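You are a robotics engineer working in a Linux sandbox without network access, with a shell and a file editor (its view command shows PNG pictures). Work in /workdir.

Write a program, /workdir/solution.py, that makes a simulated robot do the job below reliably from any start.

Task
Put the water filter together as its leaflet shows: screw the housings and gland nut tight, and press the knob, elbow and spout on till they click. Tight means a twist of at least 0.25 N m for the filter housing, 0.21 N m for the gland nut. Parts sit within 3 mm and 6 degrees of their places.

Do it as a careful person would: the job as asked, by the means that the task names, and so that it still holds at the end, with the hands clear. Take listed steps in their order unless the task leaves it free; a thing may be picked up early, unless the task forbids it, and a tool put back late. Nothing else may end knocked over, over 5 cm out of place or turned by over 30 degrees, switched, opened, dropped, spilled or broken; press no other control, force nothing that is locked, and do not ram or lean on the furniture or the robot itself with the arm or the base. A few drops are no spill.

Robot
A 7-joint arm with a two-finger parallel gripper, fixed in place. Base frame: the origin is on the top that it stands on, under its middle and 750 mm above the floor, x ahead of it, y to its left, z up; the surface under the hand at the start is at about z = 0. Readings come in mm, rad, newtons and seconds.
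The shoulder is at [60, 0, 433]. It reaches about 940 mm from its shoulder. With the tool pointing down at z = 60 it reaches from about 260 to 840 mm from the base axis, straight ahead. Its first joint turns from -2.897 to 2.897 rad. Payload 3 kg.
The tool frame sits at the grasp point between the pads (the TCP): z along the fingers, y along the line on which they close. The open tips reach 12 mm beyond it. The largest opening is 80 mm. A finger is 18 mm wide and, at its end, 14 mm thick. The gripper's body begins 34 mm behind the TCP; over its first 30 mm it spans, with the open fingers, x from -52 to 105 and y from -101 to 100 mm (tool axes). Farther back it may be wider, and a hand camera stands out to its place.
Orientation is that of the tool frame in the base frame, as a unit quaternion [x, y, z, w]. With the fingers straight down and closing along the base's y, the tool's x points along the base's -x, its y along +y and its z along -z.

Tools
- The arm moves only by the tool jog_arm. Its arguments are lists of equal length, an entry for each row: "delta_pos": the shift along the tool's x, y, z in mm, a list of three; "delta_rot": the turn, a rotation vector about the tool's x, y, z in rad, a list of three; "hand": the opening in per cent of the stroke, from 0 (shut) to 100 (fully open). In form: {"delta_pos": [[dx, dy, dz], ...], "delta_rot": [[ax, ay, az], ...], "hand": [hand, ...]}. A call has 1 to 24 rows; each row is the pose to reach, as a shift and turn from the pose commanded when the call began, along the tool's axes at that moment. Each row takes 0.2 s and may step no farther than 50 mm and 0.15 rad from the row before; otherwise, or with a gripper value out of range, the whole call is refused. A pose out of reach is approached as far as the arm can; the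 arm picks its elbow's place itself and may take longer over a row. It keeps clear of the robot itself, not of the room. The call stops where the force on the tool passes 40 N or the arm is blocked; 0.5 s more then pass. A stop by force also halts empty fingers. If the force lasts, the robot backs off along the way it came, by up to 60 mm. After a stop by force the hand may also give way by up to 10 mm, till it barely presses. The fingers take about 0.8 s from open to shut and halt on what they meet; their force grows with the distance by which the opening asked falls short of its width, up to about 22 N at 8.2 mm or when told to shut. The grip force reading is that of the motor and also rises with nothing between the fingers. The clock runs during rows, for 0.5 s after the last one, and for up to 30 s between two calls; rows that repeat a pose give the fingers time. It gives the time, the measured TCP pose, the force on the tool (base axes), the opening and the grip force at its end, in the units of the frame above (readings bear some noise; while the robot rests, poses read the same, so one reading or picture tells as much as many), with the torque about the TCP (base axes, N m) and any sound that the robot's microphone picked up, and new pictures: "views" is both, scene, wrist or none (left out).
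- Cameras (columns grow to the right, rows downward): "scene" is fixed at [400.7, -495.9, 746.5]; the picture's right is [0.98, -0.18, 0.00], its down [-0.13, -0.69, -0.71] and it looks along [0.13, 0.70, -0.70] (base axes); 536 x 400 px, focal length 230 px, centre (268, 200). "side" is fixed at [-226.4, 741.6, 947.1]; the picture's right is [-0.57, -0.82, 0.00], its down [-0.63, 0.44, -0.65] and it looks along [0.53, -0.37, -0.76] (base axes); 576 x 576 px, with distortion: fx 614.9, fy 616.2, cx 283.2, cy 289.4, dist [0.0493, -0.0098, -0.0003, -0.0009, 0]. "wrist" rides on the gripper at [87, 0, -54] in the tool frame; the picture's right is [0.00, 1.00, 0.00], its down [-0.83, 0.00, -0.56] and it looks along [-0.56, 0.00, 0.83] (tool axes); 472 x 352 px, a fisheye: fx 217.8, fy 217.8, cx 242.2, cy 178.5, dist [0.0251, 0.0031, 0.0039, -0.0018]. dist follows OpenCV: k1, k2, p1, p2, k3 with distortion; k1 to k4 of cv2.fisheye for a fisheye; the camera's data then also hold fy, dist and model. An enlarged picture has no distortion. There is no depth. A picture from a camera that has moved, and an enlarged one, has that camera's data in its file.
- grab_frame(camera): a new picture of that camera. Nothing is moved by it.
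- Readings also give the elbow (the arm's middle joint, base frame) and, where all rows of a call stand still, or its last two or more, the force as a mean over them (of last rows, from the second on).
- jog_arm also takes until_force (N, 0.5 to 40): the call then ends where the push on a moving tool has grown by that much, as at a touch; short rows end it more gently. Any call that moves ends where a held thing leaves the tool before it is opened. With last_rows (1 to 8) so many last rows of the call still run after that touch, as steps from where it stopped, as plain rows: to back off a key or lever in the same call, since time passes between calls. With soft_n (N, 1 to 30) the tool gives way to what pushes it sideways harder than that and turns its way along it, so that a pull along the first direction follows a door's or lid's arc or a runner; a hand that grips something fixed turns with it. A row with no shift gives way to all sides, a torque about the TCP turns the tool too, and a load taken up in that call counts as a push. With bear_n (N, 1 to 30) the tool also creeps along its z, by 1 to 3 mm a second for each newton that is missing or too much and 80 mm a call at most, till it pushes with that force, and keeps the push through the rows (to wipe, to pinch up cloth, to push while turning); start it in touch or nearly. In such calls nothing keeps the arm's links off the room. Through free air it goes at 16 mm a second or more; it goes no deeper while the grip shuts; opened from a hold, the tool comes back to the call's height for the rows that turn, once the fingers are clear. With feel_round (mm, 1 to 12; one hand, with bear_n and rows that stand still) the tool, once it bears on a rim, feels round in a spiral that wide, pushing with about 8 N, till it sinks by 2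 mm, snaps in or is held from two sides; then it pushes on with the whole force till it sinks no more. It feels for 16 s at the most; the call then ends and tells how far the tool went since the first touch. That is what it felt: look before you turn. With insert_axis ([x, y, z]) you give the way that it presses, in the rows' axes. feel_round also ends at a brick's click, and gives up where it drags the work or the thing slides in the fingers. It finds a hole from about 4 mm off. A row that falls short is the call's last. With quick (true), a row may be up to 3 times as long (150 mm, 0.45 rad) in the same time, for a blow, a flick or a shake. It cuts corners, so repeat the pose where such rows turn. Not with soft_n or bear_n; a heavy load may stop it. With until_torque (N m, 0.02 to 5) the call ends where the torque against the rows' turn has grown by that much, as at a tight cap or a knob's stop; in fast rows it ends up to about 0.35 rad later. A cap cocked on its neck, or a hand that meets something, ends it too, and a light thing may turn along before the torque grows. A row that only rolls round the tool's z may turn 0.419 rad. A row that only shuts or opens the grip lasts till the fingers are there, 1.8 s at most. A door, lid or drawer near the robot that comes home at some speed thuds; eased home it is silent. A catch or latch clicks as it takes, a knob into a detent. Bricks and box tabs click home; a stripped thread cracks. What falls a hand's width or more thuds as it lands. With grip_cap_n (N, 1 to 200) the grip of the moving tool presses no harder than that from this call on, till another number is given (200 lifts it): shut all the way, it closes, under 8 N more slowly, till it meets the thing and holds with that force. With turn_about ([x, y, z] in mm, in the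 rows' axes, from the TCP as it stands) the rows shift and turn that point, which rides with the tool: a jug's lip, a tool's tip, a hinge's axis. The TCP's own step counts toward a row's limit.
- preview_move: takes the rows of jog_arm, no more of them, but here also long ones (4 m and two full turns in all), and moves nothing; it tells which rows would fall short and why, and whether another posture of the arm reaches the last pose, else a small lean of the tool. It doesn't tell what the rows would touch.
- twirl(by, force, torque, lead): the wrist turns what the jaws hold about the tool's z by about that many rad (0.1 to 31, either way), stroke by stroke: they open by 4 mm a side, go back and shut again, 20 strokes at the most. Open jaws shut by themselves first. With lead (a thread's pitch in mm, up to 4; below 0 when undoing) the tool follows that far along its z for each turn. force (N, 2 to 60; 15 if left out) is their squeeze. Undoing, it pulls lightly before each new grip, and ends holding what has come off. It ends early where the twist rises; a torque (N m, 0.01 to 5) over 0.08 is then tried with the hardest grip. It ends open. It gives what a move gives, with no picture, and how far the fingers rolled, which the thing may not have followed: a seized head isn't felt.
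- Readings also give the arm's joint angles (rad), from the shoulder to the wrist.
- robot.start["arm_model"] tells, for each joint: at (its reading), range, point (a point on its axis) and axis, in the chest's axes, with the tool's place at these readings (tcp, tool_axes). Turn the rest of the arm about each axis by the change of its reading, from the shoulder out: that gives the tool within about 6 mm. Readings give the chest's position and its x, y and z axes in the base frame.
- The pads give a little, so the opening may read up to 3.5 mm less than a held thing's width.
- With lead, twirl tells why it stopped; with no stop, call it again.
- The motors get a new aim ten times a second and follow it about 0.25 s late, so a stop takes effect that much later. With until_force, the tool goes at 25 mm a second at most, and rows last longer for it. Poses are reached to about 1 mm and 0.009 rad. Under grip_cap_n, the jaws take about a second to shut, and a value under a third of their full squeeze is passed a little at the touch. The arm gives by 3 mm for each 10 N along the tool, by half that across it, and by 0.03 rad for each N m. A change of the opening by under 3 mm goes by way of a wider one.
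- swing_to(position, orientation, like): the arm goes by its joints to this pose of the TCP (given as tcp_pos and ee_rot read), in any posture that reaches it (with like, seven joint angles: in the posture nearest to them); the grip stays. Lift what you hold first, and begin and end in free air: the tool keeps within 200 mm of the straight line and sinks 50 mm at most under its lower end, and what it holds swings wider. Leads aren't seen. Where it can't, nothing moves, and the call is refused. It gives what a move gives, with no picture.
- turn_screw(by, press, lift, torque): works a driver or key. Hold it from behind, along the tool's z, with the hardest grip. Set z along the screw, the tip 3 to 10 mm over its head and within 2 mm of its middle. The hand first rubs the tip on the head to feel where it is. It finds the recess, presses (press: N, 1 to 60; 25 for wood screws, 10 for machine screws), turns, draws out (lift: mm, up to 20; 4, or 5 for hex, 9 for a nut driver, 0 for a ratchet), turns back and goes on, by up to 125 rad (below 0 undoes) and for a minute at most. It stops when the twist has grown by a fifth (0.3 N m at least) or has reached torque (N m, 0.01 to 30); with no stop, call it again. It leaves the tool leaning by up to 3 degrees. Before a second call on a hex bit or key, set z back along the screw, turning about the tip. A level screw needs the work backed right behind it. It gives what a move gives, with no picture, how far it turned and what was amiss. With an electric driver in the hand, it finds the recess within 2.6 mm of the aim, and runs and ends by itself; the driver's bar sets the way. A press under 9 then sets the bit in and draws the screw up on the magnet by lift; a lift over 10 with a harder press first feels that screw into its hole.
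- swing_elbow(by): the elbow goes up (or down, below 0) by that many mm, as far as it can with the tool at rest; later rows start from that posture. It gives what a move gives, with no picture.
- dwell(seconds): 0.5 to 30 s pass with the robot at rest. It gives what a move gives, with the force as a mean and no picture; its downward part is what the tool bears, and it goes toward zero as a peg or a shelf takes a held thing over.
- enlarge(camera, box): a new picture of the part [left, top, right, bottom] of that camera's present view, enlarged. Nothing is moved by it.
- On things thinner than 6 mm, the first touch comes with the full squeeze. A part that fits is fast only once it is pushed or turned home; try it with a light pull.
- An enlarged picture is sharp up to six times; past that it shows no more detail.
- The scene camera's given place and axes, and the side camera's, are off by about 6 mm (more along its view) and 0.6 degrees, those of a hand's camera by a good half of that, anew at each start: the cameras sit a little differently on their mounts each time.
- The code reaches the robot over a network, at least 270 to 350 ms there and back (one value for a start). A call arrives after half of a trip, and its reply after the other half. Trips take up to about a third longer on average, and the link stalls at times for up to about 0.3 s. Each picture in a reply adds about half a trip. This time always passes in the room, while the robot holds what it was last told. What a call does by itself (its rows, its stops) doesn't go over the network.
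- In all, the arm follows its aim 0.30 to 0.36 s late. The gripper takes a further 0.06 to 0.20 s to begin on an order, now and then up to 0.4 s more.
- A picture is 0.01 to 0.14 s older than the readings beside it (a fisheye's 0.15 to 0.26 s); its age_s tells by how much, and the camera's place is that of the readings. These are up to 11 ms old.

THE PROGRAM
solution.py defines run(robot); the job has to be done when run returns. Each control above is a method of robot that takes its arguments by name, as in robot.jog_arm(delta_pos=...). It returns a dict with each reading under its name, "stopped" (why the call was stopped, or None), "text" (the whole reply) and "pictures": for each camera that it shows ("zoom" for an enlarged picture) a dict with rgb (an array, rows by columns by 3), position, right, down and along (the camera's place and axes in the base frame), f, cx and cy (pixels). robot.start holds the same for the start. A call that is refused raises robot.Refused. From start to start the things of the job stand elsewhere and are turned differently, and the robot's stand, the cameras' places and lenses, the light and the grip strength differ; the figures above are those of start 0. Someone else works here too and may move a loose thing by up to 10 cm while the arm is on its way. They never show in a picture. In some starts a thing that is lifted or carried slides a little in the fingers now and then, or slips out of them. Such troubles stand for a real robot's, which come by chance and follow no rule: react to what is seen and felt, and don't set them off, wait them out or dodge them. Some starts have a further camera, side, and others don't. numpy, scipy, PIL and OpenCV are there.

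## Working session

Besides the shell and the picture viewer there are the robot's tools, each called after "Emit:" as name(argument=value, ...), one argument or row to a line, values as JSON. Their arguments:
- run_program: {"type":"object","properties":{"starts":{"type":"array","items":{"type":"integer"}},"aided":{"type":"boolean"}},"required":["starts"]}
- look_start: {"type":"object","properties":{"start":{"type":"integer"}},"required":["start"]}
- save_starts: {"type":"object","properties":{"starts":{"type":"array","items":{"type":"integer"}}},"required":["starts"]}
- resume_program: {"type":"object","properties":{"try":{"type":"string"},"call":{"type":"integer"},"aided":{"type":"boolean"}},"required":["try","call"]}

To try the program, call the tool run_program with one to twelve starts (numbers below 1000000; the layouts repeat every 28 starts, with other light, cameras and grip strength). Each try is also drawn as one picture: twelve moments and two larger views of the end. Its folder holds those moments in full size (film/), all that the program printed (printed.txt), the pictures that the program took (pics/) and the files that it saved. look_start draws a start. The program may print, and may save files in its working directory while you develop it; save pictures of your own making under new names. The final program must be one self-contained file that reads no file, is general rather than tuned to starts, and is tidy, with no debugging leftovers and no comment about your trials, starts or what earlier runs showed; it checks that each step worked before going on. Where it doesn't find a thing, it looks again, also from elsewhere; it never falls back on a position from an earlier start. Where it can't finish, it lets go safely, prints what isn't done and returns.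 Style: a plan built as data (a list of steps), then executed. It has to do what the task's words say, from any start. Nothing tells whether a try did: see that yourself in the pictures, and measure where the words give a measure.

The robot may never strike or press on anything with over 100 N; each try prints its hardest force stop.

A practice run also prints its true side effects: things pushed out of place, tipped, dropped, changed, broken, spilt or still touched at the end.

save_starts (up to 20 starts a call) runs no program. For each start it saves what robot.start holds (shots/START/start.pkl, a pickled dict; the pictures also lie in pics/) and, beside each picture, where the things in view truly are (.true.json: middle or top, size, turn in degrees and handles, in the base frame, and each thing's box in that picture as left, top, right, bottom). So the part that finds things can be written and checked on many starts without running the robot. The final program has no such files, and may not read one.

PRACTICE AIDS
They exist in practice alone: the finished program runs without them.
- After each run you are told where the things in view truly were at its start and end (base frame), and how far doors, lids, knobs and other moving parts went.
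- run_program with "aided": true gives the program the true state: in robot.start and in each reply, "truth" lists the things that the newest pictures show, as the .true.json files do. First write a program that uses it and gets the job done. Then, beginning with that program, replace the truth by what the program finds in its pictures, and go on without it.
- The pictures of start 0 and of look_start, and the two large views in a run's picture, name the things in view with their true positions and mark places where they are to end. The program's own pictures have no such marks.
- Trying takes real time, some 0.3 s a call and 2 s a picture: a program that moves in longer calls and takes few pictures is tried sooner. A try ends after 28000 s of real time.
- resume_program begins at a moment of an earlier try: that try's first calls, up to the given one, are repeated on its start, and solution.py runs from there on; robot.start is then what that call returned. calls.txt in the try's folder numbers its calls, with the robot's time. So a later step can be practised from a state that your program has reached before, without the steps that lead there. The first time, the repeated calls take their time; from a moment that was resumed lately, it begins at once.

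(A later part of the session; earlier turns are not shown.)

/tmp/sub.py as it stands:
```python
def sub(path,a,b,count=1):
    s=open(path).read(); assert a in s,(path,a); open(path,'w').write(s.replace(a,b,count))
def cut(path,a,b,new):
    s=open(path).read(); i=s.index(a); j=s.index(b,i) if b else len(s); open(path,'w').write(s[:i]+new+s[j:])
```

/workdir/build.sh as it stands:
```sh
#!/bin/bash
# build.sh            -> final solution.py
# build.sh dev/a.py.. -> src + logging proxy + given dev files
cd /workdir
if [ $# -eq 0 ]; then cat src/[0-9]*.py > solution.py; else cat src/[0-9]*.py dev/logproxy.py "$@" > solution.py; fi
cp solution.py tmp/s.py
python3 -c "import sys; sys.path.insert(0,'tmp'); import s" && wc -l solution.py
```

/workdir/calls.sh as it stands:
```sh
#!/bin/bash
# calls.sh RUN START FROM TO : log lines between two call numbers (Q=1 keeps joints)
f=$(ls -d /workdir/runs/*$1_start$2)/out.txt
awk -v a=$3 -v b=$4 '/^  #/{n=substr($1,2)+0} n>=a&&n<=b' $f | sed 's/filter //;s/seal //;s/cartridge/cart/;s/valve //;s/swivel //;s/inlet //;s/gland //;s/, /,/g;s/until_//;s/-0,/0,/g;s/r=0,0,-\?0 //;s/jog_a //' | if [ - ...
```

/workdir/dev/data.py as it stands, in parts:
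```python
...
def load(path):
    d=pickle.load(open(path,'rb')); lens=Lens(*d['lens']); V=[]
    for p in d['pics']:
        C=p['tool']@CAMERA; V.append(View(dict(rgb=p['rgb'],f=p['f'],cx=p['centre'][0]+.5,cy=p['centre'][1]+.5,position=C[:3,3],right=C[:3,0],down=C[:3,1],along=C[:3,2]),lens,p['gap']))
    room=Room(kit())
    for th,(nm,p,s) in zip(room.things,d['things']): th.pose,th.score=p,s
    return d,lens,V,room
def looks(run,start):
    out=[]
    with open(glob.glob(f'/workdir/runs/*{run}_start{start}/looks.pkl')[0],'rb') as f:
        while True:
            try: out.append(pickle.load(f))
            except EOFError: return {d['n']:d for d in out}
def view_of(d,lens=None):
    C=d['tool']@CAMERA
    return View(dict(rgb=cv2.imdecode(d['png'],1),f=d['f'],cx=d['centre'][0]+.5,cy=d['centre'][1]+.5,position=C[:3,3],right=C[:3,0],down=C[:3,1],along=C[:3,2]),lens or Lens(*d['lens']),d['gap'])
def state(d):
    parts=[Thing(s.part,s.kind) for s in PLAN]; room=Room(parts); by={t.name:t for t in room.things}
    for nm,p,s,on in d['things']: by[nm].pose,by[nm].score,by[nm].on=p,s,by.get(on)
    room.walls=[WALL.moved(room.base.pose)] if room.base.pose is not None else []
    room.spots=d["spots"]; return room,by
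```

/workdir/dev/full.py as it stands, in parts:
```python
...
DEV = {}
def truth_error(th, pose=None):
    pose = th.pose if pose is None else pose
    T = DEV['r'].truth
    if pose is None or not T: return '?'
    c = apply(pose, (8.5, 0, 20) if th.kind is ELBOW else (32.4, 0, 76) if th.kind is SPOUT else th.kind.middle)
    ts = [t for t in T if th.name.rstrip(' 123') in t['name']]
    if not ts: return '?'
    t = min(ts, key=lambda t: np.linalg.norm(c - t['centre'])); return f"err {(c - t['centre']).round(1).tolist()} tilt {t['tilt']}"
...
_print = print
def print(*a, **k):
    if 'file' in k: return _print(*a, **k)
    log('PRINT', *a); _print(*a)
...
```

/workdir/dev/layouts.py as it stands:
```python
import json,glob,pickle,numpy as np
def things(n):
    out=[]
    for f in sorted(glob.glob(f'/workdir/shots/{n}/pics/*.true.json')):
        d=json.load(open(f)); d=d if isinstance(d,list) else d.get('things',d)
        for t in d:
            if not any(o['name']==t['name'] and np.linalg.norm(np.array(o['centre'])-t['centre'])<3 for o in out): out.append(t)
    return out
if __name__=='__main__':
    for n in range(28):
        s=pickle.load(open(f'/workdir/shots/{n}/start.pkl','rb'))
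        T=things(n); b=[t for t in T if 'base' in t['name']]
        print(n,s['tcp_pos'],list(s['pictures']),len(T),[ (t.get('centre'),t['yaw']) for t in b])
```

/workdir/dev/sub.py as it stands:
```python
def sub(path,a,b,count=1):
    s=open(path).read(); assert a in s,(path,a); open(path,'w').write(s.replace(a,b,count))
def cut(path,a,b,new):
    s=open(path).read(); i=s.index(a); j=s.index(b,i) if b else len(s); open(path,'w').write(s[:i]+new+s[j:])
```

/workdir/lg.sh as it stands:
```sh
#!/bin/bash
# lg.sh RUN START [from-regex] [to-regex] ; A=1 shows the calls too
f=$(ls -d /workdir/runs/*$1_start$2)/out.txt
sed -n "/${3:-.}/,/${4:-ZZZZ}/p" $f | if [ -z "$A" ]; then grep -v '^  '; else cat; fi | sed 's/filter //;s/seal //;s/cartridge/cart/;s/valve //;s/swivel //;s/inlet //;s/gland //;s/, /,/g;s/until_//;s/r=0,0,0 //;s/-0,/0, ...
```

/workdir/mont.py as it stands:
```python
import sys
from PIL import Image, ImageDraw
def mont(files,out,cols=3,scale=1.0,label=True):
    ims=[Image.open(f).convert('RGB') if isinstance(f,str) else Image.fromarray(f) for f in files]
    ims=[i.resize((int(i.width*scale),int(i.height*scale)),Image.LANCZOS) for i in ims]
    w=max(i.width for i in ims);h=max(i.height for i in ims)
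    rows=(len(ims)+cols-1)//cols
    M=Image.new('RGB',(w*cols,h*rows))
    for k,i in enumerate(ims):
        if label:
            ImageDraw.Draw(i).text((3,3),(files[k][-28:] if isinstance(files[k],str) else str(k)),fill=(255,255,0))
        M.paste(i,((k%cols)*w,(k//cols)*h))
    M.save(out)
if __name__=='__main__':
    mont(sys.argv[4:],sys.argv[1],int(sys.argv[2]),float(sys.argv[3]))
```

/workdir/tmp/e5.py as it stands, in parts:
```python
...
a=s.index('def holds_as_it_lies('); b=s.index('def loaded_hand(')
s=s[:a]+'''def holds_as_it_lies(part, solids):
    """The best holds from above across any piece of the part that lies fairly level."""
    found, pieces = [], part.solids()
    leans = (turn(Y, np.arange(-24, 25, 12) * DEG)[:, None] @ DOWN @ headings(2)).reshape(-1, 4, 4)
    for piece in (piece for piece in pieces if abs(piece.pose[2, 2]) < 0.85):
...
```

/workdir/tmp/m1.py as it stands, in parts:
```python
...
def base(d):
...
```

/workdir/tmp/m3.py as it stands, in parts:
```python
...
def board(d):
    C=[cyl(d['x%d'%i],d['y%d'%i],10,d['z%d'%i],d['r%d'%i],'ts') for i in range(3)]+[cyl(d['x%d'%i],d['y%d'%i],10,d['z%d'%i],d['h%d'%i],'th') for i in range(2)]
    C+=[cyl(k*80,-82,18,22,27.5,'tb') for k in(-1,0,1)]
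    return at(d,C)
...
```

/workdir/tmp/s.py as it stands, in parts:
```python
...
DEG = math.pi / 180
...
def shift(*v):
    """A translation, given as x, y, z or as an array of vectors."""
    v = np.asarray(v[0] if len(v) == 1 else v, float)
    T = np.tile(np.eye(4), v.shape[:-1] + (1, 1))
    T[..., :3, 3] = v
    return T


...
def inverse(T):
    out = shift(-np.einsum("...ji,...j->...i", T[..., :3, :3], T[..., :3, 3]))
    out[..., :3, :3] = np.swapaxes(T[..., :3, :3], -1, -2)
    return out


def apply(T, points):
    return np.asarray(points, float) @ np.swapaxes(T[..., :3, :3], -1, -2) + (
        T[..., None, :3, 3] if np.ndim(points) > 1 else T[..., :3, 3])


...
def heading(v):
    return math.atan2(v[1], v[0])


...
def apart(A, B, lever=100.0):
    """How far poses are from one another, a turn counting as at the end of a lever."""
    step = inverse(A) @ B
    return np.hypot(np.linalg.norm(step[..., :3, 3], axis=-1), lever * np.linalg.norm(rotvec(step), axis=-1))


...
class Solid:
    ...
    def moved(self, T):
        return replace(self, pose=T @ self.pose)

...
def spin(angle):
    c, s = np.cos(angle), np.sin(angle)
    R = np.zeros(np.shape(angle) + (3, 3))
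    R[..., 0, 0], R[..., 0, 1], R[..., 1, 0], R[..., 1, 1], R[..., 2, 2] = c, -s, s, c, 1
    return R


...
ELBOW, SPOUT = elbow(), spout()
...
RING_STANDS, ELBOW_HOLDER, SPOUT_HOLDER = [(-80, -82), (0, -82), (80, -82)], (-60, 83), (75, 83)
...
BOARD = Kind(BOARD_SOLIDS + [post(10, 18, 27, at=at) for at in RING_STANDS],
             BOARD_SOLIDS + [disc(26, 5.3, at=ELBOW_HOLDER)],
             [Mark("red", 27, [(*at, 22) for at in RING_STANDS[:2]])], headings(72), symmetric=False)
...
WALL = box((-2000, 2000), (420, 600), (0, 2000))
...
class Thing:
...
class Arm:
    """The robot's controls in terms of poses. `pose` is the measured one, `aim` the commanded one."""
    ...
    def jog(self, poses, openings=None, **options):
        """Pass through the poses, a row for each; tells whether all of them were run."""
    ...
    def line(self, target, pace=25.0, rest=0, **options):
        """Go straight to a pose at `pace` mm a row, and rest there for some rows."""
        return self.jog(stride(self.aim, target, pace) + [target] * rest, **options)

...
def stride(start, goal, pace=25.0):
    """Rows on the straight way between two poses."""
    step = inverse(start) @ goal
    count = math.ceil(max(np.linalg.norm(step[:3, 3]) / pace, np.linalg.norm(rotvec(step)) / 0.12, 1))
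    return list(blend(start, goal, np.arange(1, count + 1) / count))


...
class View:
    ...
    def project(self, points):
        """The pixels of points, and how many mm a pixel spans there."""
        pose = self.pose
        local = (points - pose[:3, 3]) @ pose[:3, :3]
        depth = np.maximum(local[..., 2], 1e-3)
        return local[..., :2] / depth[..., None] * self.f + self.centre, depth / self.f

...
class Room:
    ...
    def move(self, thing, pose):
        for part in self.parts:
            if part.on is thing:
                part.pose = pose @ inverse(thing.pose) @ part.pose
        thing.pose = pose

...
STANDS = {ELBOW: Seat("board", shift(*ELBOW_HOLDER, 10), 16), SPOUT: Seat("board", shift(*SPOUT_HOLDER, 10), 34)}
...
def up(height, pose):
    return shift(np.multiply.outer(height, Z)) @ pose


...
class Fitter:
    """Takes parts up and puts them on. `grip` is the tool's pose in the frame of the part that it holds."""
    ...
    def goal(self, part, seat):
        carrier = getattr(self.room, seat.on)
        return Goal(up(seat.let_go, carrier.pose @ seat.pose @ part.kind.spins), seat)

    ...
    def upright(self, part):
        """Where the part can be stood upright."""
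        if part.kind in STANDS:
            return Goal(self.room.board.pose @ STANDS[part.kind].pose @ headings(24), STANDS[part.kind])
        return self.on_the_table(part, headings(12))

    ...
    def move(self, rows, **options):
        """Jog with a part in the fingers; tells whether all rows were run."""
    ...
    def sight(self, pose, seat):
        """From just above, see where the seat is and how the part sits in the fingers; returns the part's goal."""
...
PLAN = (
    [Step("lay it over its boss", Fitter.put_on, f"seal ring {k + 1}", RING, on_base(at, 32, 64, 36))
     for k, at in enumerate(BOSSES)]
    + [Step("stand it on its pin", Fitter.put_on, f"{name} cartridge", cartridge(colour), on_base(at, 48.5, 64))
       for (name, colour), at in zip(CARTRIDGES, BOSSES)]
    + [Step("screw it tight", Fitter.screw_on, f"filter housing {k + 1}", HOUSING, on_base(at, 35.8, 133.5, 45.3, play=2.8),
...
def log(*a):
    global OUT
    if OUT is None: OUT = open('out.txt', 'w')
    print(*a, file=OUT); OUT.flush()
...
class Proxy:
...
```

```bash
cd /workdir; ./calls.sh 032 16 66 78 | cut -c1-170; head -3 runs/032_start16/calls.txt | cut -c1-200; sed -n '72,76p' runs/032_start16/calls.txt | cut -c1-200; ls dev; grep -h -B1 -A3 "feel_round" runs/03[01]*/out.txt | head -8 | cut -c1-420
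```

```text
  #66 n=16 d=0,0,75 h=46.0 force=5 > t132 p 372.3,-300.3,15.1 F -0.1,0.1,-0.3 M -0.01,0.04,0.01 g 46.1  
CONF #67 elbow True s1.00 moved 0.3 (397.7,-278.0,8.0 y145 t90.0) err [-0.8,-0.4,-0.0] tilt 90
  #68 n=1 d=0,0,0 h=0.0 grip_cap_n=200 > t134 p 372.2,-300.2,15.2 F 0.3,0.6,0.7 M 0,-0.01,0.06 g 32.3  
GRIP elbow True gap 32.3 of 33 force 24.4
  #69 n=5 d=0,0,-25 h=0.0 force=12 > t136 p 361.8,-312.4,32.7 F 0.1,0.7,-0.5 M -0.02,0.01,0.01 g 32.3  
  #70 n=4 d=0,0,-50 h=0.0 > t138 p 341.7,-341.1,68 F -0.5,-0.2,-1.1 M 0,0,0 g 32.3  
  #71 n=24 d=70.9,-7.5,-49.4 r=-0.204,-0.813,0.482 h=0.0 > t144 p 345,-326.2,155.2 F -0.1,0.2,0.2 M -0.01,0,-0.03 g 32.3  
  #72 n=12 d=42.6,-126.8,47.5 r=-0.206,-0.721,-0.506 h=0.0 > t147 p 326.1,-196.2,101.7 F -0.2,-0.4,0.2 M 0,-0.02,0.04 g 32.3  
  #73 n=4 d=17.2,0,17.3 r=0,-0.004,-0 h=0.0 force=5 > t150 p 325.5,-196,78.4 F -0.7,0,-0.1 M 0,0.01,0.01 g 32.3  
LOCA #74 board  s0.49 by [-2.8 -2. ] -0.04 riders 
SIGHT #74 elbow foot moved [3.7 0.  3.7] turned [-0.  0.  0.] err [-3.5,-5.0,1.3] tilt 2 (before err [-3.5,-5.0,6.5] tilt 2) base moved [0. 0.] goal (326.0,-207.8,10.0 y1
  #75 n=1 d=-1.1,-1.2,3.6 r=0.001,0,0 h=0.0 > t152 p 322.8,-197.6,76.2 F 0.2,-1.3,-1.3 M 0.02,-0.02,-0.01 g 32.3  
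  #76 n=13 d=22,0,21.8 h=0.0 force=4 > t154 p 322.9,-196.4,66.1 F 0,-0.1,-0.1 M -0.01,0,0.01 g 32.3 row 6: TOUCH 
  #77 n=1 d=-2.5,0,-2.5 h=0.0 > t155 p 322.9,-196.2,70.3 F 0.1,0.2,-0.2 M -0.02,-0.01,0 g 32.3  
  #78 n=1 d=-1.6,0,1.6 h=0.0 force=6 > t156 p 321,-198.3,70.1 F -0.4,0,0.2 M 0,0.02,0.01 g 32.3  
1 1.7 s jog_arm
2 6.4 s swing_to
3 9.0 s swing_to
72 147.4 s jog_arm
73 149.6 s jog_arm
74 150.0 s enlarge
75 151.5 s jog_arm
76 153.7 s jog_arm
core.py
d1.py
data.py
e1.py
full.py
kin.py
layouts.py
logproxy.py
map.py
meas.py
only.py
sub.py
survey.py
x1.py
x2.py
x3.py
xhead.py
  #385 jog_a n=9 d=-0.4,-0,20.2 r=-0,-0,-0 h=0.0 until_force=8 > t963 p 240.8,121.5,87.8 F 0.3,-0.5,0.9 M -0.01,0.01,0 g 6.1 q 0.04,0.45,0.22,2.78,-2.37,0.13,-1.05 row 3: TOUCH 
  #386 jog_a n=1 d=0,0,0 r=0,0,0 h=0.0 bear_n=8 feel_round=4 insert_axis=-0.02,0,1 > t972 p 237.6,119.5,70.1 F 0.2,-0.8,1 M 0.03,0,-0.02 g 6.4 q 0.02,0.52,0.24,2.75,-2.4,0.18,-1.03 row 1: it sank and bears again, or is held from two sides; the commanded pose is now the measured one ['the tool went since the first touch: [-3.3, -2.2, -17.7]']
LOWER valve spindle True dz -0.5 err [-2.7, -1.6, -0.5] tilt 2
  #387 jog_a n=1 d=0,-0,0 r=0,0,0 h=20.0 > t973 p 237.5,119.5,70 F -0.5,-0.8,0.6 M -0.01,0,0.02 g 20.3 q 0.02,0.52,0.24,2.75,-2.4,0.18,-1.03  
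  #388 jog_a n=7 d=0.9,0.5,-60 r=0,0,0 h=20.0 > t976 p 237.9,119.2,129.5 F -0.1,-0.5,-0.6 M 0.01,-0.02,0.01 g 20.3 q 0.24,0.24,-0.01,2.89,-2.12,0,-1.31  
--
  #370 jog_a n=8 d=-0.5,0,19.8 r=0,-0,0 h=0.0 until_force=8 > t919 p 239.4,221,86.7 F -0.3,-0.4,0.7 M 0.03,-0.01,0.01 g 6.2 q 0.06,0.51,0.46,2.72,-1.87,0.23,-1.32 row 3: TOUCH 
  #371 jog_a n=1 d=0,-0,0 r=0,0,0 h=0.0 bear_n=8 feel_round=4 insert_axis=-0.03,-0,1 > t927 p 236.9,218.5,68.6 F -0.2,-0.5,1.3 M -0.03,-0.03,-0.02 g 6.2 q 0.05,0.6,0.46,2.68,-1.99,0.27,-1.22 row 1: it sank and bears again, or is held from two sides; the commanded pose is now the measured one ['the tool went since the first touch: [-2.3, -2.4, -17.9]']
```

```bash
cd /workdir; ./calls.sh 032 3 86 103 | cut -c1-190; cat > dev/resume.py <<'E'


# ======== DEV: go on from a look of an earlier try
import glob
def restore(fitter, run, start, n):
    with open(glob.glob(f'/workdir/runs/*{run}_start{start}/looks.pkl')[0], 'rb') as f:
        while (d := pickle.load(f))['n'] < n: pass
    room = fitter.room; by = {t.name: t for t in room.things}
    for nm, p, s, on in d['things']: by[nm].pose, by[nm].score, by[nm].on = p, s, by.get(on)
    room.walls, room.spots, room.board.kind = [WALL.moved(room.base.pose)], d['spots'], BOARD
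    fitter.scout.lens.mount, fitter.scout.lens.white = d['lens']
    fitter.held, fitter.grip, fitter.taken_at = by.get(d['held']), d['grip'], fitter.arm.pose
    fitter.arm.opening = 0.0 if fitter.held else fitter.arm.gap
    fitter.width = fitter.arm.gap + 1
    return by
def run(robot):
    DEV['r'] = r = Proxy(robot)
    r.start = dict(robot.start); r.start['pictures'] = {'wrist': dict(rgb=np.zeros((352, 472, 3)), f=217.8, cx=242.2, cy=178.5), **(robot.start.get('pictures') or {})}
    r.start['pictures']['wrist'] = pickle.load(open(f'/workdir/shots/{DEV["from"][1] % 28}/start.pkl', 'rb'))['pictures']['wrist']
    parts = [Thing(step.part, step.kind) for step in PLAN]
    fitter = Fitter(r, parts)
    try: experiment(fitter, restore(fitter, *DEV['from']), {s.part: s for s in PLAN})
    except Exception: log('CRASH', traceback.format_exc()); _print('CRASH')
    log(f'END t{r.last["time_s"]:.0f} cpu {time.process_time():.0f}')
    b = fitter.room.base.pose
    for t in r.truth or []: log('FINAL', t['name'], apply(inverse(b), t['centre']).round(1), t['tilt'], round(t['yaw'] - heading(b[:3, 0]) / DEG) % 360)
E
cat > dev/y1.py <<'E'
DEV['from'] = ('032', 3, 87)
def experiment(f, by, steps):
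    arm, part = f.arm, f.held
    seat = STANDS[ELBOW]; goal = f.upright(part)
    pose = goal.poses[np.argmin(apart(goal.poses, part.pose))]
    pose = f.sight(pose, seat); tool = pose @ f.grip
    for k, off in enumerate([(1.5, 0), (0, 1.5), (-1.5, 0), (0, -1.5), (2, 2)]):
        top = shift(*off, 22) @ tool
        f.move(stride(arm.aim, top, 4) + [top])
        f.move(stride(arm.aim, shift(*off, 10) @ tool, 2.5), until_force=4)
        log('TOUCH', (arm.pose[:3, 3] - tool[:3, 3]).round(1), truth_error(part))
        down = (-arm.aim[2, :3]).round(3).tolist()
        f.move([arm.aim], bear_n=[8, 4, 8, 4, 8][k], feel_round=3, insert_axis=down)
        log('FELT', (arm.pose[:3, 3] - tool[:3, 3]).round(1), truth_error(part), [t for t in DEV['r'].truth if 'board' in t['name']])
        f.move(stride(arm.aim, up(22 - arm.pose[2, 3] + tool[2, 3], arm.aim), 3))
E
./build.sh dev/full.py dev/resume.py dev/y1.py
```

```text
  #86 n=4 d=17.7,0,18.1 r=0,-0.002,0 h=0.0 force=5 > t182 p 163.9,-327.6,76.9 F -0.3,0.7,-0.5 M -0.03,-0.02,0 g 32.3  
LOCA #87 board  s0.51 by [-4.6  1.5] 359.72 riders 
SIGHT #87 elbow foot moved [0. 0. 0.] turned [0. 0. 0.] err [-10.1,9.3,1.9] tilt 2 (before err [-10.1,9.3,1.9] tilt 2) base moved [0. 0.] goal (148.1,-327.3,10.0 y45 t0.0)
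  #88 n=3 d=1.9,2.7,8 r=0.003,0,0.004 h=0.0 > t184 p 158.9,-326.2,70.3 F 0.8,-0.4,-0.5 M -0.02,0,-0.02 g 32.3  
  #89 n=13 d=21.9,0,21.9 h=0.0 force=4 > t186 p 159.6,-327.3,60.5 F -0.2,0.4,0.2 M -0.02,-0.03,0 g 32.3 row 6: TOUCH 
  #90 n=1 d=-2.5,0,-2.5 h=0.0 > t187 p 158.9,-326.2,63.6 F 0,-0.1,-0.2 M 0.02,0.01,0.03 g 32.3  
  #91 n=1 d=-1.6,0,1.6 h=0.0 force=6 > t188 p 157.7,-324.7,64.4 F -0.5,-0.1,-0.3 M 0,0.02,-0.01 g 32.3  
  #92 n=11 d=17.8,0,17.7 h=0.0 force=4 > t190 p 158.1,-324.9,60.6 F -0.4,-0.4,0.5 M 0,-0.02,-0.01 g 32.3 row 4: TOUCH 
  #93 n=1 d=-2.5,0,-2.5 h=0.0 > t191 p 157.6,-324.4,64.5 F -0.3,0.7,0.4 M 0.02,0,0.02 g 32.3  
  #94 n=2 d=3.1,0,-3.1 h=0.0 force=6 > t193 p 161,-328,64.4 F 0.4,0,-0.1 M 0.03,-0.03,0.01 g 32.3  
  #95 n=11 d=17.8,0,17.7 h=0.0 force=4 > t194 p 160.5,-327.9,60.4 F -0.1,-0.5,0.3 M 0.03,-0.01,-0.01 g 32.3 row 4: TOUCH 
  #96 n=1 d=-2.5,0,-2.5 h=0.0 > t196 p 160.9,-328.2,63.8 F 0.1,-0.6,-0.7 M 0.02,-0.03,0 g 32.3  
  #97 n=2 d=-4.6,0,4.6 h=0.0 force=6 > t197 p 156.3,-323.1,64.8 F -0.2,0.8,-0.1 M -0.01,0.01,0 g 32.3  
  #98 n=10 d=17.7,0,17.7 h=0.0 force=4 > t199 p 156.2,-323.2,60.7 F -0.9,-0.3,0.5 M -0.04,-0.01,0.04 g 32.3 row 4: TOUCH 
  #99 n=1 d=-2.5,0,-2.5 h=0.0 > t200 p 156.2,-323.1,63.8 F 0,0.3,-0.4 M 0.03,-0.03,0 g 32.3  
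  #100 n=3 d=6.2,0,-6.2 h=0.0 force=6 > t202 p 162.1,-329.5,64.2 F 0.5,-0.6,0.5 M -0.02,-0.03,-0.01 g 32.3  
  #101 n=11 d=17.9,0,17.8 h=0.0 force=4 > t205 p 162.2,-329.5,44.1 F 0.2,0.5,0.6 M -0.03,0.02,-0.01 g 32.3 row 11: TOUCH 
LOWER elbow True calls 14 d [ 3.  -3.4  2.2] err [-9.8,9.4,2.1] tilt 1
  #102 n=1 d=0,0,0 h=46.0 > t206 p 162.2,-329.5,44 F 0.3,0.7,-0.7 M 0.01,0,0.03 g 46.5  
  #103 n=7 d=-42.5,0,-42.3 h=46.0 > t208 p 162,-329.4,103.9 F -0.4,0.5,0.9 M 0,0.02,0.02 g 46.5  
PREP elbow at (148.1,-327.3,10.0 y45 t0.0) err [-19.9,-4.3,12.0] tilt 90 cost 7 lean 0 w16 to base cpu 0
1994 solution.py
```

Emit:
resume_program(
  try="032_start3",
  call=86,
  aided=true,
)

```text
start 3: the program crashed; ended at 179 s after 0 calls; force stops 0; side effects: wf elbow is still touched; picture: runs/034_start3/film.png
truly, at the start (base frame, mm): seal ring middle [172.0, -164.0, 20.0], turned 179.0 degrees; white cartridge middle [766.0, -27.0, 43.0], turned -68.0 degrees; seal ring middle [93.0, -162.0, 20.0], turned 179.0 degrees; black cartridge middle [655.0, -395.0, 43.0], turned 33.0 degrees; seal ring middle [13.0, -160.0, 20.0], turned 179.0 degrees; orange cartridge middle [508.0, -110.0, 43.0], turned -32.0 degrees; valve spindle middle [288.0, -326.0, 22.0], turned 160.0 degrees; filter housing middle [700.0, -117.0, 60.0], turned 79.0 degrees; filter housing middle [643.0, -282.0, 60.0], turned 78.0 degrees; filter housing middle [743.0, -303.0, 60.0], turned -56.0 degrees; gland nut middle [386.0, -315.0, 7.0], turned 32.0 degrees; valve knob middle [-66.0, -212.0, 10.0], turned -65.0 degrees; swivel spout middle [47.0, -326.0, 86.0], turned 89.0 degrees; inlet elbow middle [185.0, -325.0, 18.0], turned 163.0 degrees; filter parts board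 middle [91.0, -245.0, 22.0], turned 179.0 degrees; water filter leaflet middle [363.0, -530.0, 133.0], turned -178.0 degrees
truly, at the end (base frame, mm): seal ring middle [172.0, -164.0, 20.0], turned 179.0 degrees; white cartridge middle [766.0, -27.0, 43.0], turned -68.0 degrees; seal ring middle [93.0, -162.0, 20.0], turned 179.0 degrees; black cartridge middle [655.0, -395.0, 43.0], turned 33.0 degrees; seal ring middle [13.0, -160.0, 20.0], turned 179.0 degrees; orange cartridge middle [508.0, -110.0, 43.0], turned -32.0 degrees; valve spindle middle [288.0, -326.0, 22.0], turned 160.0 degrees; filter housing middle [700.0, -117.0, 60.0], turned 79.0 degrees; filter housing middle [643.0, -282.0, 60.0], turned 78.0 degrees; filter housing middle [743.0, -303.0, 60.0], turned -56.0 degrees; gland nut middle [386.0, -315.0, 7.0], turned 32.0 degrees; valve knob middle [-66.0, -212.0, 10.0], turned -65.0 degrees; swivel spout middle [47.0, -326.0, 86.0], turned 89.0 degrees; inlet elbow middle [169.0, -332.0, 63.0], turned -133.0 degrees; filter parts board middle [91.0, -245.0, 22.0], turned 179.0 degrees; filter base middle [410.0, -215.0, 32.0], turned -180.0 degrees
CRASH
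Traceback (most recent call last):
  File "solution.py", line 1979, in run
    for t in r.truth or []: log('FINAL', t['name'], apply(inverse(b), t['centre']).round(1), t['tilt'], round(t['yaw'] - heading(b[:3, 0]) / DEG) % 360)
                                                          ~~~~~~~^^^
  File "solution.py", line 48, in inverse
    out = shift(-np.einsum("...ji,...j->...i", T[..., :3, :3], T[..., :3, 3]))
                                               ~^^^^^^^^^^^^^
TypeError: 'NoneType' object is not subscriptable
```

```bash
cd /workdir; cat runs/034_start3/out.txt | head -20
```

```text
CRASH Traceback (most recent call last):
  File "solution.py", line 1975, in run
    try: experiment(fitter, restore(fitter, *DEV['from']), {s.part: s for s in PLAN})
                            ~~~~~~~^^^^^^^^^^^^^^^^^^^^^^
  File "solution.py", line 1959, in restore
    with open(glob.glob(f'/workdir/runs/*{run}_start{start}/looks.pkl')[0], 'rb') as f:
              ~~~~~~~~~~~~~~~~~~~~~~~~~~~~~~~~~~~~~~~~~~~~~~~~~~~~~~~~~^^^
IndexError: list index out of range

END t179 cpu 0
```

```bash
cd /workdir; cat > from.sh <<'E'
#!/bin/bash
# from.sh RUN START LOOKCALL dev/experiment.py : build a program that goes on from the state at that look (use resume_program with a jog call before it)
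cd /workdir
python3 - $1 $2 $3 <<'P'
import sys,pickle,glob,base64
run,start,n=sys.argv[1],int(sys.argv[2]),int(sys.argv[3])
with open(glob.glob(f'/workdir/runs/*{run}_start{start}/looks.pkl')[0],'rb') as f:
    while (d:=pickle.load(f))['n']<n: pass
print('state at',d['n'],d['step'],d['held'])
w=pickle.load(open(f'/workdir/shots/{start%28}/start.pkl','rb'))['pictures']['wrist']
d={k:d[k] for k in ('things','spots','lens','held','grip')}; d['fish']={k:w[k] for k in ('f','cx','cy')}
open('tmp/state.py','w').write(f"\nimport base64\nDEV['state'] = pickle.loads(base64.b64decode({base64.b64encode(pickle.dumps(d))!r}))\n")
P
./build.sh dev/full.py tmp/state.py dev/resume.py $4
E
chmod +x from.sh; python3 - <<'E'
import sys; sys.path.insert(0,'dev')
from sub import *
cut('dev/resume.py',"import glob","    room = fitter.room","def restore(fitter, d):\n")
cut('dev/resume.py',"    r.start = dict","    parts =","    r.start = dict(robot.start, pictures={'wrist': dict(DEV['state']['fish'], rgb=np.zeros((352, 472, 3)))})\n")
sub('dev/resume.py',"*DEV['from']","DEV['state']")
sub('dev/y1.py',"DEV['from'] = ('032', 3, 87)\n","")
E
./from.sh 032 3 87 dev/y1.py
```

```text
1989 solution.pyTraceback (most recent call last):
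  File "<stdin>", line 3, in <module>
IndexError: list index out of range
cat: tmp/state.py: No such file or directory
```

Emit:
resume_program(
  try="032_start3",
  call=86,
  aided=true,
)

```text
start 3: the program crashed; ended at 179 s after 0 calls; force stops 0; side effects: wf elbow is still touched; picture: runs/035_start3/film.png
truly, at the start (base frame, mm): seal ring middle [172.0, -164.0, 20.0], turned 179.0 degrees; white cartridge middle [766.0, -27.0, 43.0], turned -68.0 degrees; seal ring middle [93.0, -162.0, 20.0], turned 179.0 degrees; black cartridge middle [655.0, -395.0, 43.0], turned 33.0 degrees; seal ring middle [13.0, -160.0, 20.0], turned 179.0 degrees; orange cartridge middle [508.0, -110.0, 43.0], turned -32.0 degrees; valve spindle middle [288.0, -326.0, 22.0], turned 160.0 degrees; filter housing middle [700.0, -117.0, 60.0], turned 79.0 degrees; filter housing middle [643.0, -282.0, 60.0], turned 78.0 degrees; filter housing middle [743.0, -303.0, 60.0], turned -56.0 degrees; gland nut middle [386.0, -315.0, 7.0], turned 32.0 degrees; valve knob middle [-66.0, -212.0, 10.0], turned -65.0 degrees; swivel spout middle [47.0, -326.0, 86.0], turned 89.0 degrees; inlet elbow middle [185.0, -325.0, 18.0], turned 163.0 degrees; filter parts board middle [91.0, -245.0, 22.0], turned 179.0 degrees; water filter leaflet middle [363.0, -530.0, 133.0], turned -178.0 degrees
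truly, at the end (base frame, mm): seal ring middle [172.0, -164.0, 20.0], turned 179.0 degrees; white cartridge middle [766.0, -27.0, 43.0], turned -68.0 degrees; seal ring middle [93.0, -162.0, 20.0], turned 179.0 degrees; black cartridge middle [655.0, -395.0, 43.0], turned 33.0 degrees; seal ring middle [13.0, -160.0, 20.0], turned 179.0 degrees; orange cartridge middle [508.0, -110.0, 43.0], turned -32.0 degrees; valve spindle middle [288.0, -326.0, 22.0], turned 160.0 degrees; filter housing middle [700.0, -117.0, 60.0], turned 79.0 degrees; filter housing middle [643.0, -282.0, 60.0], turned 78.0 degrees; filter housing middle [743.0, -303.0, 60.0], turned -56.0 degrees; gland nut middle [386.0, -315.0, 7.0], turned 32.0 degrees; valve knob middle [-66.0, -212.0, 10.0], turned -65.0 degrees; swivel spout middle [47.0, -326.0, 86.0], turned 89.0 degrees; inlet elbow middle [169.0, -332.0, 63.0], turned -133.0 degrees; filter parts board middle [91.0, -245.0, 22.0], turned 179.0 degrees; filter base middle [410.0, -215.0, 32.0], turned -180.0 degrees
Traceback (most recent call last):
  File "solution.py", line 1968, in run
    r.start = dict(robot.start, pictures={'wrist': dict(DEV['state']['fish'], rgb=np.zeros((352, 472, 3)))})
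                                                        ~~~^^^^^^^^^
KeyError: 'state'
```

```bash
cd /workdir; A=1 W=330 ./lg.sh 035 3 | sed 's/ q [-0-9.,]*//' | grep -v FINAL
```

```text
sed: can't read /workdir/runs/035_start3/out.txt: No such file or directory
```

```bash
cd /workdir; ls runs/032_start3 runs/033_start3 runs/032_start16; du -sh runs; df -h /workdir | tail -1; ls -la runs/03[23]*/looks.pkl
```

```text
runs/032_start16:
calls.txt
film.png
looks.pkl
out.txt
printed.txt
solution.py

runs/032_start3:
calls.txt
film.png
out.txt
printed.txt
solution.py

runs/033_start3:
calls.txt
film
film.png
looks.pkl
out.txt
pics
printed.txt
solution.py
1.8G	runs
/dev/vda        252G  3.3G   78G   4% /
-rw-r--r-- 1 agent agent 12688332 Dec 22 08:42 runs/032_start0/looks.pkl
-rw-r--r-- 1 agent agent  9221705 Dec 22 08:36 runs/032_start12/looks.pkl
-rw-r--r-- 1 agent agent 12123514 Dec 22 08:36 runs/032_start15/looks.pkl
-rw-r--r-- 1 agent agent 10932047 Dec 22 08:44 runs/032_start16/looks.pkl
-rw-r--r-- 1 agent agent 11742325 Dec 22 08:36 runs/032_start21/looks.pkl
-rw-r--r-- 1 agent agent 18847566 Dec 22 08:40 runs/032_start24/looks.pkl
-rw-r--r-- 1 agent agent 12414556 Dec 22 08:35 runs/032_start4/looks.pkl
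-rw-r--r-- 1 agent agent 20837273 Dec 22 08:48 runs/032_start9/looks.pkl
-rw-r--r-- 1 agent agent 33979569 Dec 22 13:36 runs/033_start0/looks.pkl
-rw-r--r-- 1 agent agent 56331386 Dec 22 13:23 runs/033_start10/looks.pkl
-rw-r--r-- 1 agent agent 30257930 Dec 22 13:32 runs/033_start12/looks.pkl
-rw-r--r-- 1 agent agent 27718037 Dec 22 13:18 runs/033_start15/looks.pkl
-rw-r--r-- 1 agent agent 23391511 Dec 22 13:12 runs/033_start16/looks.pkl
-rw-r--r-- 1 agent agent 43530088 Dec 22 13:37 runs/033_start19/looks.pkl
-rw-r--r-- 1 agent agent 26842555 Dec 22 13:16 runs/033_start21/looks.pkl
-rw-r--r-- 1 agent agent 23329628 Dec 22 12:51 runs/033_start24/looks.pkl
-rw-r--r-- 1 agent agent 75456752 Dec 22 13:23 runs/033_start3/looks.pkl
-rw-r--r-- 1 agent agent 30839307 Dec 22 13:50 runs/033_start4/looks.pkl
-rw-r--r-- 1 agent agent 27515698 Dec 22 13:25 runs/033_start6/looks.pkl
-rw-r--r-- 1 agent agent 30507605 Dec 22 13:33 runs/033_start9/looks.pkl
```

```bash
cd /workdir; cat > dev/y1.py <<'E'
def run(robot):
    DEV['r'] = r = Proxy(robot); arm = Arm(r); arm.opening = 0.0
    tool = arm.pose.copy(); tool[:3, 3] = (162.2, -329.5, 44)
    def tr(): return [(t['centre'], t['tilt'], t['yaw']) for t in r.truth if 'elbow' in t['name'] or 'board' in t['name']]
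    for k, off in enumerate([(1.5, 0), (0, 1.5), (-1.5, 0), (0, -1.5), (2, 2), (-2.5, 2)]):
        top = shift(*off, 22) @ tool
        arm.line(top, 4, rest=1)
        arm.line(shift(*off, 10) @ tool, 2.5, until_force=4)
        log('TOUCH', (arm.pose[:3, 3] - tool[:3, 3]).round(1), tr())
        arm.jog([arm.aim], bear_n=[8, 4][k % 2], feel_round=3, insert_axis=(-arm.aim[2, :3]).round(3).tolist())
        log('FELT', (arm.pose[:3, 3] - tool[:3, 3]).round(1), tr())
        arm.line(up(22 - arm.pose[2, 3] + tool[2, 3], arm.aim), 3)
E
./build.sh dev/full.py dev/y1.py
```

```text
1965 solution.py
```

Emit:
resume_program(
  try="032_start3",
  call=86,
  aided=true,
)

```text
start 3: the program ran to its end; ended at 287 s after 24 calls; force stops 0; side effects: wf elbow is still touched; picture: runs/036_start3/film.png
truly, at the start (base frame, mm): seal ring middle [172.0, -164.0, 20.0], turned 179.0 degrees; white cartridge middle [766.0, -27.0, 43.0], turned -68.0 degrees; seal ring middle [93.0, -162.0, 20.0], turned 179.0 degrees; black cartridge middle [655.0, -395.0, 43.0], turned 33.0 degrees; seal ring middle [13.0, -160.0, 20.0], turned 179.0 degrees; orange cartridge middle [508.0, -110.0, 43.0], turned -32.0 degrees; valve spindle middle [288.0, -326.0, 22.0], turned 160.0 degrees; filter housing middle [700.0, -117.0, 60.0], turned 79.0 degrees; filter housing middle [643.0, -282.0, 60.0], turned 78.0 degrees; filter housing middle [743.0, -303.0, 60.0], turned -56.0 degrees; gland nut middle [386.0, -315.0, 7.0], turned 32.0 degrees; valve knob middle [-66.0, -212.0, 10.0], turned -65.0 degrees; swivel spout middle [47.0, -326.0, 86.0], turned 89.0 degrees; inlet elbow middle [185.0, -325.0, 18.0], turned 163.0 degrees; filter parts board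 middle [91.0, -245.0, 22.0], turned 179.0 degrees; water filter leaflet middle [363.0, -530.0, 133.0], turned -178.0 degrees
truly, at the end (base frame, mm): seal ring middle [172.0, -162.0, 20.0], turned 179.0 degrees; white cartridge middle [766.0, -27.0, 43.0], turned -68.0 degrees; seal ring middle [92.0, -160.0, 20.0], turned 179.0 degrees; black cartridge middle [655.0, -395.0, 43.0], turned 33.0 degrees; seal ring middle [12.0, -159.0, 20.0], turned 179.0 degrees; orange cartridge middle [508.0, -110.0, 43.0], turned -32.0 degrees; valve spindle middle [288.0, -326.0, 22.0], turned 160.0 degrees; filter housing middle [700.0, -117.0, 60.0], turned 79.0 degrees; filter housing middle [643.0, -282.0, 60.0], turned 78.0 degrees; filter housing middle [743.0, -303.0, 60.0], turned -56.0 degrees; gland nut middle [386.0, -315.0, 7.0], turned 32.0 degrees; valve knob middle [-66.0, -212.0, 10.0], turned -65.0 degrees; swivel spout middle [48.0, -324.0, 86.0], turned 89.0 degrees; inlet elbow middle [162.0, -330.0, 54.0], turned -131.0 degrees; filter parts board middle [91.0, -243.0, 22.0], turned 179.0 degrees; filter base middle [410.0, -215.0, 32.0], turned -180.0 degrees
```

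```bash
cd /workdir; A=1 W=430 ./lg.sh 036 3 | sed 's/ q [-0-9.,]*//;s/; the commanded pose is now the measured one//' | grep -v FINAL | grep "TOUCH \[\|FELT\|feel\|CRASH"
```

```text
TOUCH [ 1.2 -0.4 10.4] [([168.0,-334.0,41.0],2,-133.0),([91.0,-245.0,22.0],0,179.0)]
  #3 jog_a n=1 d=0,0,0 h=0.0 bear_n=8 feel_round=3 insert_axis=0.71,-0.01,0.71 > t201 p 164.9,-330.1,42.5 F -2.8,2.1,9.9 M 0.01,0.11,-0.01 g 32.3  ['the tool went since the first touch: [1.6,-0.3,-1.5]']
FELT [ 2.7 -0.6 -1.5] [([169.0,-334.0,30.0],9,-133.0),([91.0,-243.0,22.0],0,179.0)]
TOUCH [ 1.2  0.8 13.9] [([167.0,-333.0,46.0],9,-131.0),([91.0,-243.0,22.0],0,179.0)]
  #7 jog_a n=1 d=0,0,0 h=0.0 bear_n=4 feel_round=3 insert_axis=0.71,-0.01,0.71 > t215 p 165.9,-328.2,42.3 F 0.1,0.5,1.3 M 0.03,0.02,0.03 g 32.3 row 1: it sank and bears again,or is held from two sides ['the tool went since the first touch: [2.7,0.2,-15.4]']
FELT [ 3.7  1.3 -1.7] [([170.0,-333.0,30.0],9,-131.0),([91.0,-243.0,22.0],0,179.0)]
TOUCH [-1.2  0.  13.9] [([165.0,-334.0,46.0],9,-132.0),([91.0,-243.0,22.0],0,179.0)]
  #11 jog_a n=1 d=0,0,0 h=0.0 bear_n=8 feel_round=3 insert_axis=0.71,-0.01,0.71 > t233 p 160.5,-334,41.8 F 0.6,0.7,1.4 M -0.01,-0.01,0.02 g 32.0 row 1: it sank and bears again,or is held from two sides ['the tool went since the first touch: [-0.6,-4.8,-16.3]']
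FELT [-1.7 -4.5 -2.2] [([164.0,-338.0,30.0],14,-132.0),([91.0,-243.0,22.0],0,179.0)]
TOUCH [-0.2 -1.3 12.7] [([166.0,-335.0,45.0],14,-131.0),([91.0,-243.0,22.0],0,179.0)]
  #15 jog_a n=1 d=0,0,0 h=0.0 bear_n=4 feel_round=3 insert_axis=0.71,-0.01,0.71 > t245 p 163.5,-331.4,41.5 F -0.6,0,0.9 M -0.05,0.04,0.04 g 32.0 row 1: it sank and bears again,or is held from two sides ['the tool went since the first touch: [1.6,-0.7,-15.0]']
FELT [ 1.3 -1.9 -2.5] [([167.0,-336.0,30.0],14,-131.0),([91.0,-243.0,22.0],0,179.0)]
TOUCH [ 2.1  2.2 12.6] [([168.0,-332.0,46.0],16,-131.0),([91.0,-243.0,22.0],0,179.0)]
  #19 jog_a n=1 d=0,0,0 h=0.0 bear_n=8 feel_round=3 insert_axis=0.71,-0.01,0.71 > t261 p 167.2,-323.1,41.1 F 0.1,0.7,1.1 M 0,0,0.01 g 32.1 row 1: it sank and bears again,or is held from two sides ['the tool went since the first touch: [3.0,4.1,-15.6]']
FELT [ 5.   6.4 -2.9] [([172.0,-328.0,30.0],9,-131.0),([91.0,-243.0,22.0],0,179.0)]
TOUCH [-2.3  1.7 12.9] [([165.0,-333.0,46.0],9,-131.0),([91.0,-243.0,22.0],0,179.0)]
  #23 jog_a n=1 d=0,0,-0 h=0.0 bear_n=4 feel_round=3 insert_axis=0.7,-0.01,0.71 > t286 p 157,-325.6,57 F -0.3,-3,2.2 M -0.11,-0.04,-0.01 g 31.8  ['the tool went since the first touch: [-2.6,1.8,0.1]']
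FELT [-5.2  3.9 13. ] [([162.0,-331.0,46.0],6,-131.0),([91.0,-243.0,22.0],0,179.0)]
```

```bash
cd /workdir; cat > tmp/v3.py <<'E'
import sys; sys.path.insert(0,'dev')
from data import *
from PIL import Image
run,start=sys.argv[1],int(sys.argv[2]); L=looks(run,start); ims=[]
for n in map(int,sys.argv[3:]):
    d=L[n]; v=view_of(d); room,by=state(d)
    p=apply(room.board.pose,(*ELBOW_HOLDER,26)); u=v.project(p)[0]; r=int(28/v.project(p)[1])
    im=np.pad(v.rgb,((r,r),(r,r),(0,0)))[int(u[1]):int(u[1])+2*r,int(u[0]):int(u[0])+2*r]
    ims.append(cv2.resize(im,(400,400),interpolation=cv2.INTER_CUBIC))
Image.fromarray(np.hstack(ims)).save('tmp/a.png')
E
python3 tmp/v3.py 033 12 545 586 661; python3 - <<'E'
import json,glob
for f in sorted(glob.glob('/workdir/shots/3/pics/*.true.json'))[:1]:
    for t in json.load(open(f)):
        if 'board' in t['name'] or 'elbow' in t['name']: print(t)
E
```

```text
Traceback (most recent call last):
  File "/workdir/tmp/v3.py", line 9, in <module>
    ims.append(cv2.resize(im,(400,400),interpolation=cv2.INTER_CUBIC))
               ~~~~~~~~~~^^^^^^^^^^^^^^^^^^^^^^^^^^^^^^^^^^^^^^^^^^^^
cv2.error: OpenCV(4.12.0) /io/opencv/modules/imgproc/src/resize.cpp:4208: error: (-215:Assertion failed) !ssize.empty() in function 'resize'

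Traceback (most recent call last):
  File "<stdin>", line 4, in <module>
TypeError: string indices must be integers, not 'str'
```

View /workdir/tmp/a.png

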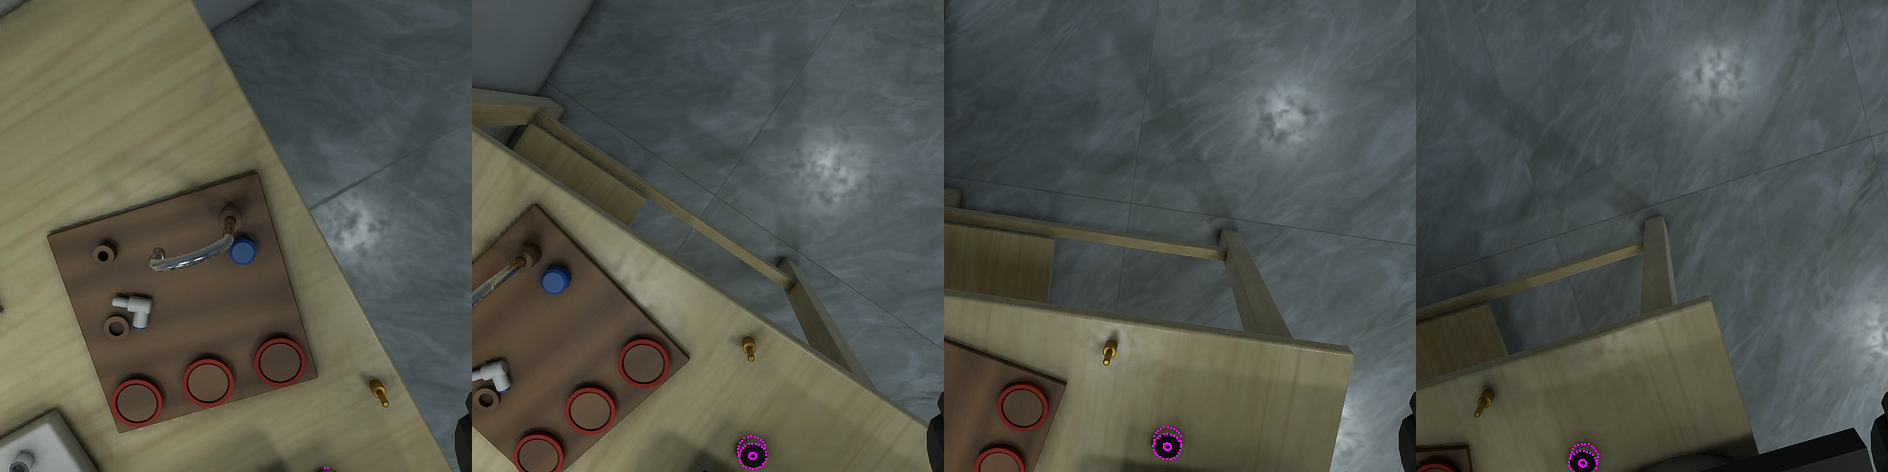

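```bash
cd /workdir; python3 tmp/v3.py 033 12 586 661 902 903 
```

```text
Traceback (most recent call last):
  File "/workdir/tmp/v3.py", line 6, in <module>
    d=L[n]; v=view_of(d); room,by=state(d)
      ~^^^
KeyError: 902
```

View /workdir/tmp/a.png

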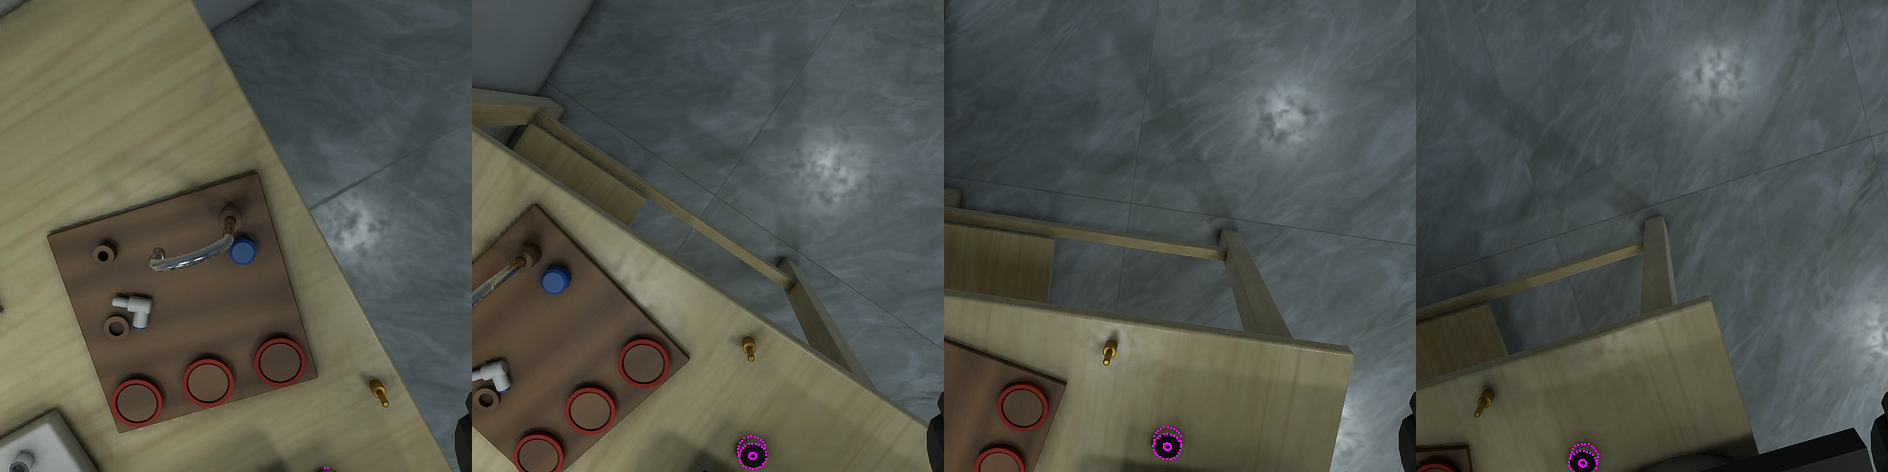

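```bash
cd /workdir; python3 tmp/v3.py 033 12 586 661 903 && echo ok
```

```text
ok
```

View /workdir/tmp/a.png

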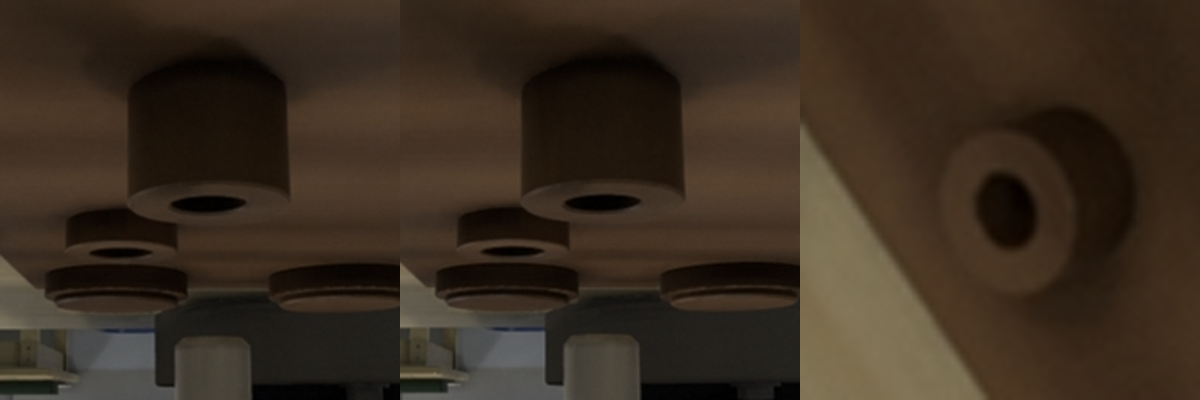

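```bash
cd /workdir; cat > dev/y1.py <<'E'
def run(robot):
    DEV['r'] = r = Proxy(robot); arm = Arm(r); arm.opening = 0.0
    tool = arm.pose.copy(); tool[:3, 3] = (162.7, -329.7, 44)
    level = spin(heading(tool[:3, 1]) - math.pi / 2)
    def tr(): return [(t['centre'], t['tilt']) for t in r.truth if 'elbow' in t['name'] or 'board' in t['name']]
    for force in (4, 11):
        for off in [(a, 0) for a in (-2.4, -1.6, -.8, 0, .8, 1.6, 2.4)] + [(0, a) for a in (-2.4, -1.6, -.8, .8, 1.6, 2.4)]:
            top = shift(level @ (*off, 20)) @ tool
            arm.jog([up(top[2, 3] - arm.aim[2, 3], arm.aim)] * 2 + [top] * 2); at = arm.pose
            arm.line(up(-9, top), 2.5, until_force=force)
            log('PECK', force, off, (level.T @ (at[:3, 3] - tool[:3, 3])).round(1), (level.T @ (arm.pose[:3, 3] - tool[:3, 3])).round(1), arm.force, tr())
E
./build.sh dev/full.py dev/y1.py
```

```text
1964 solution.py
```

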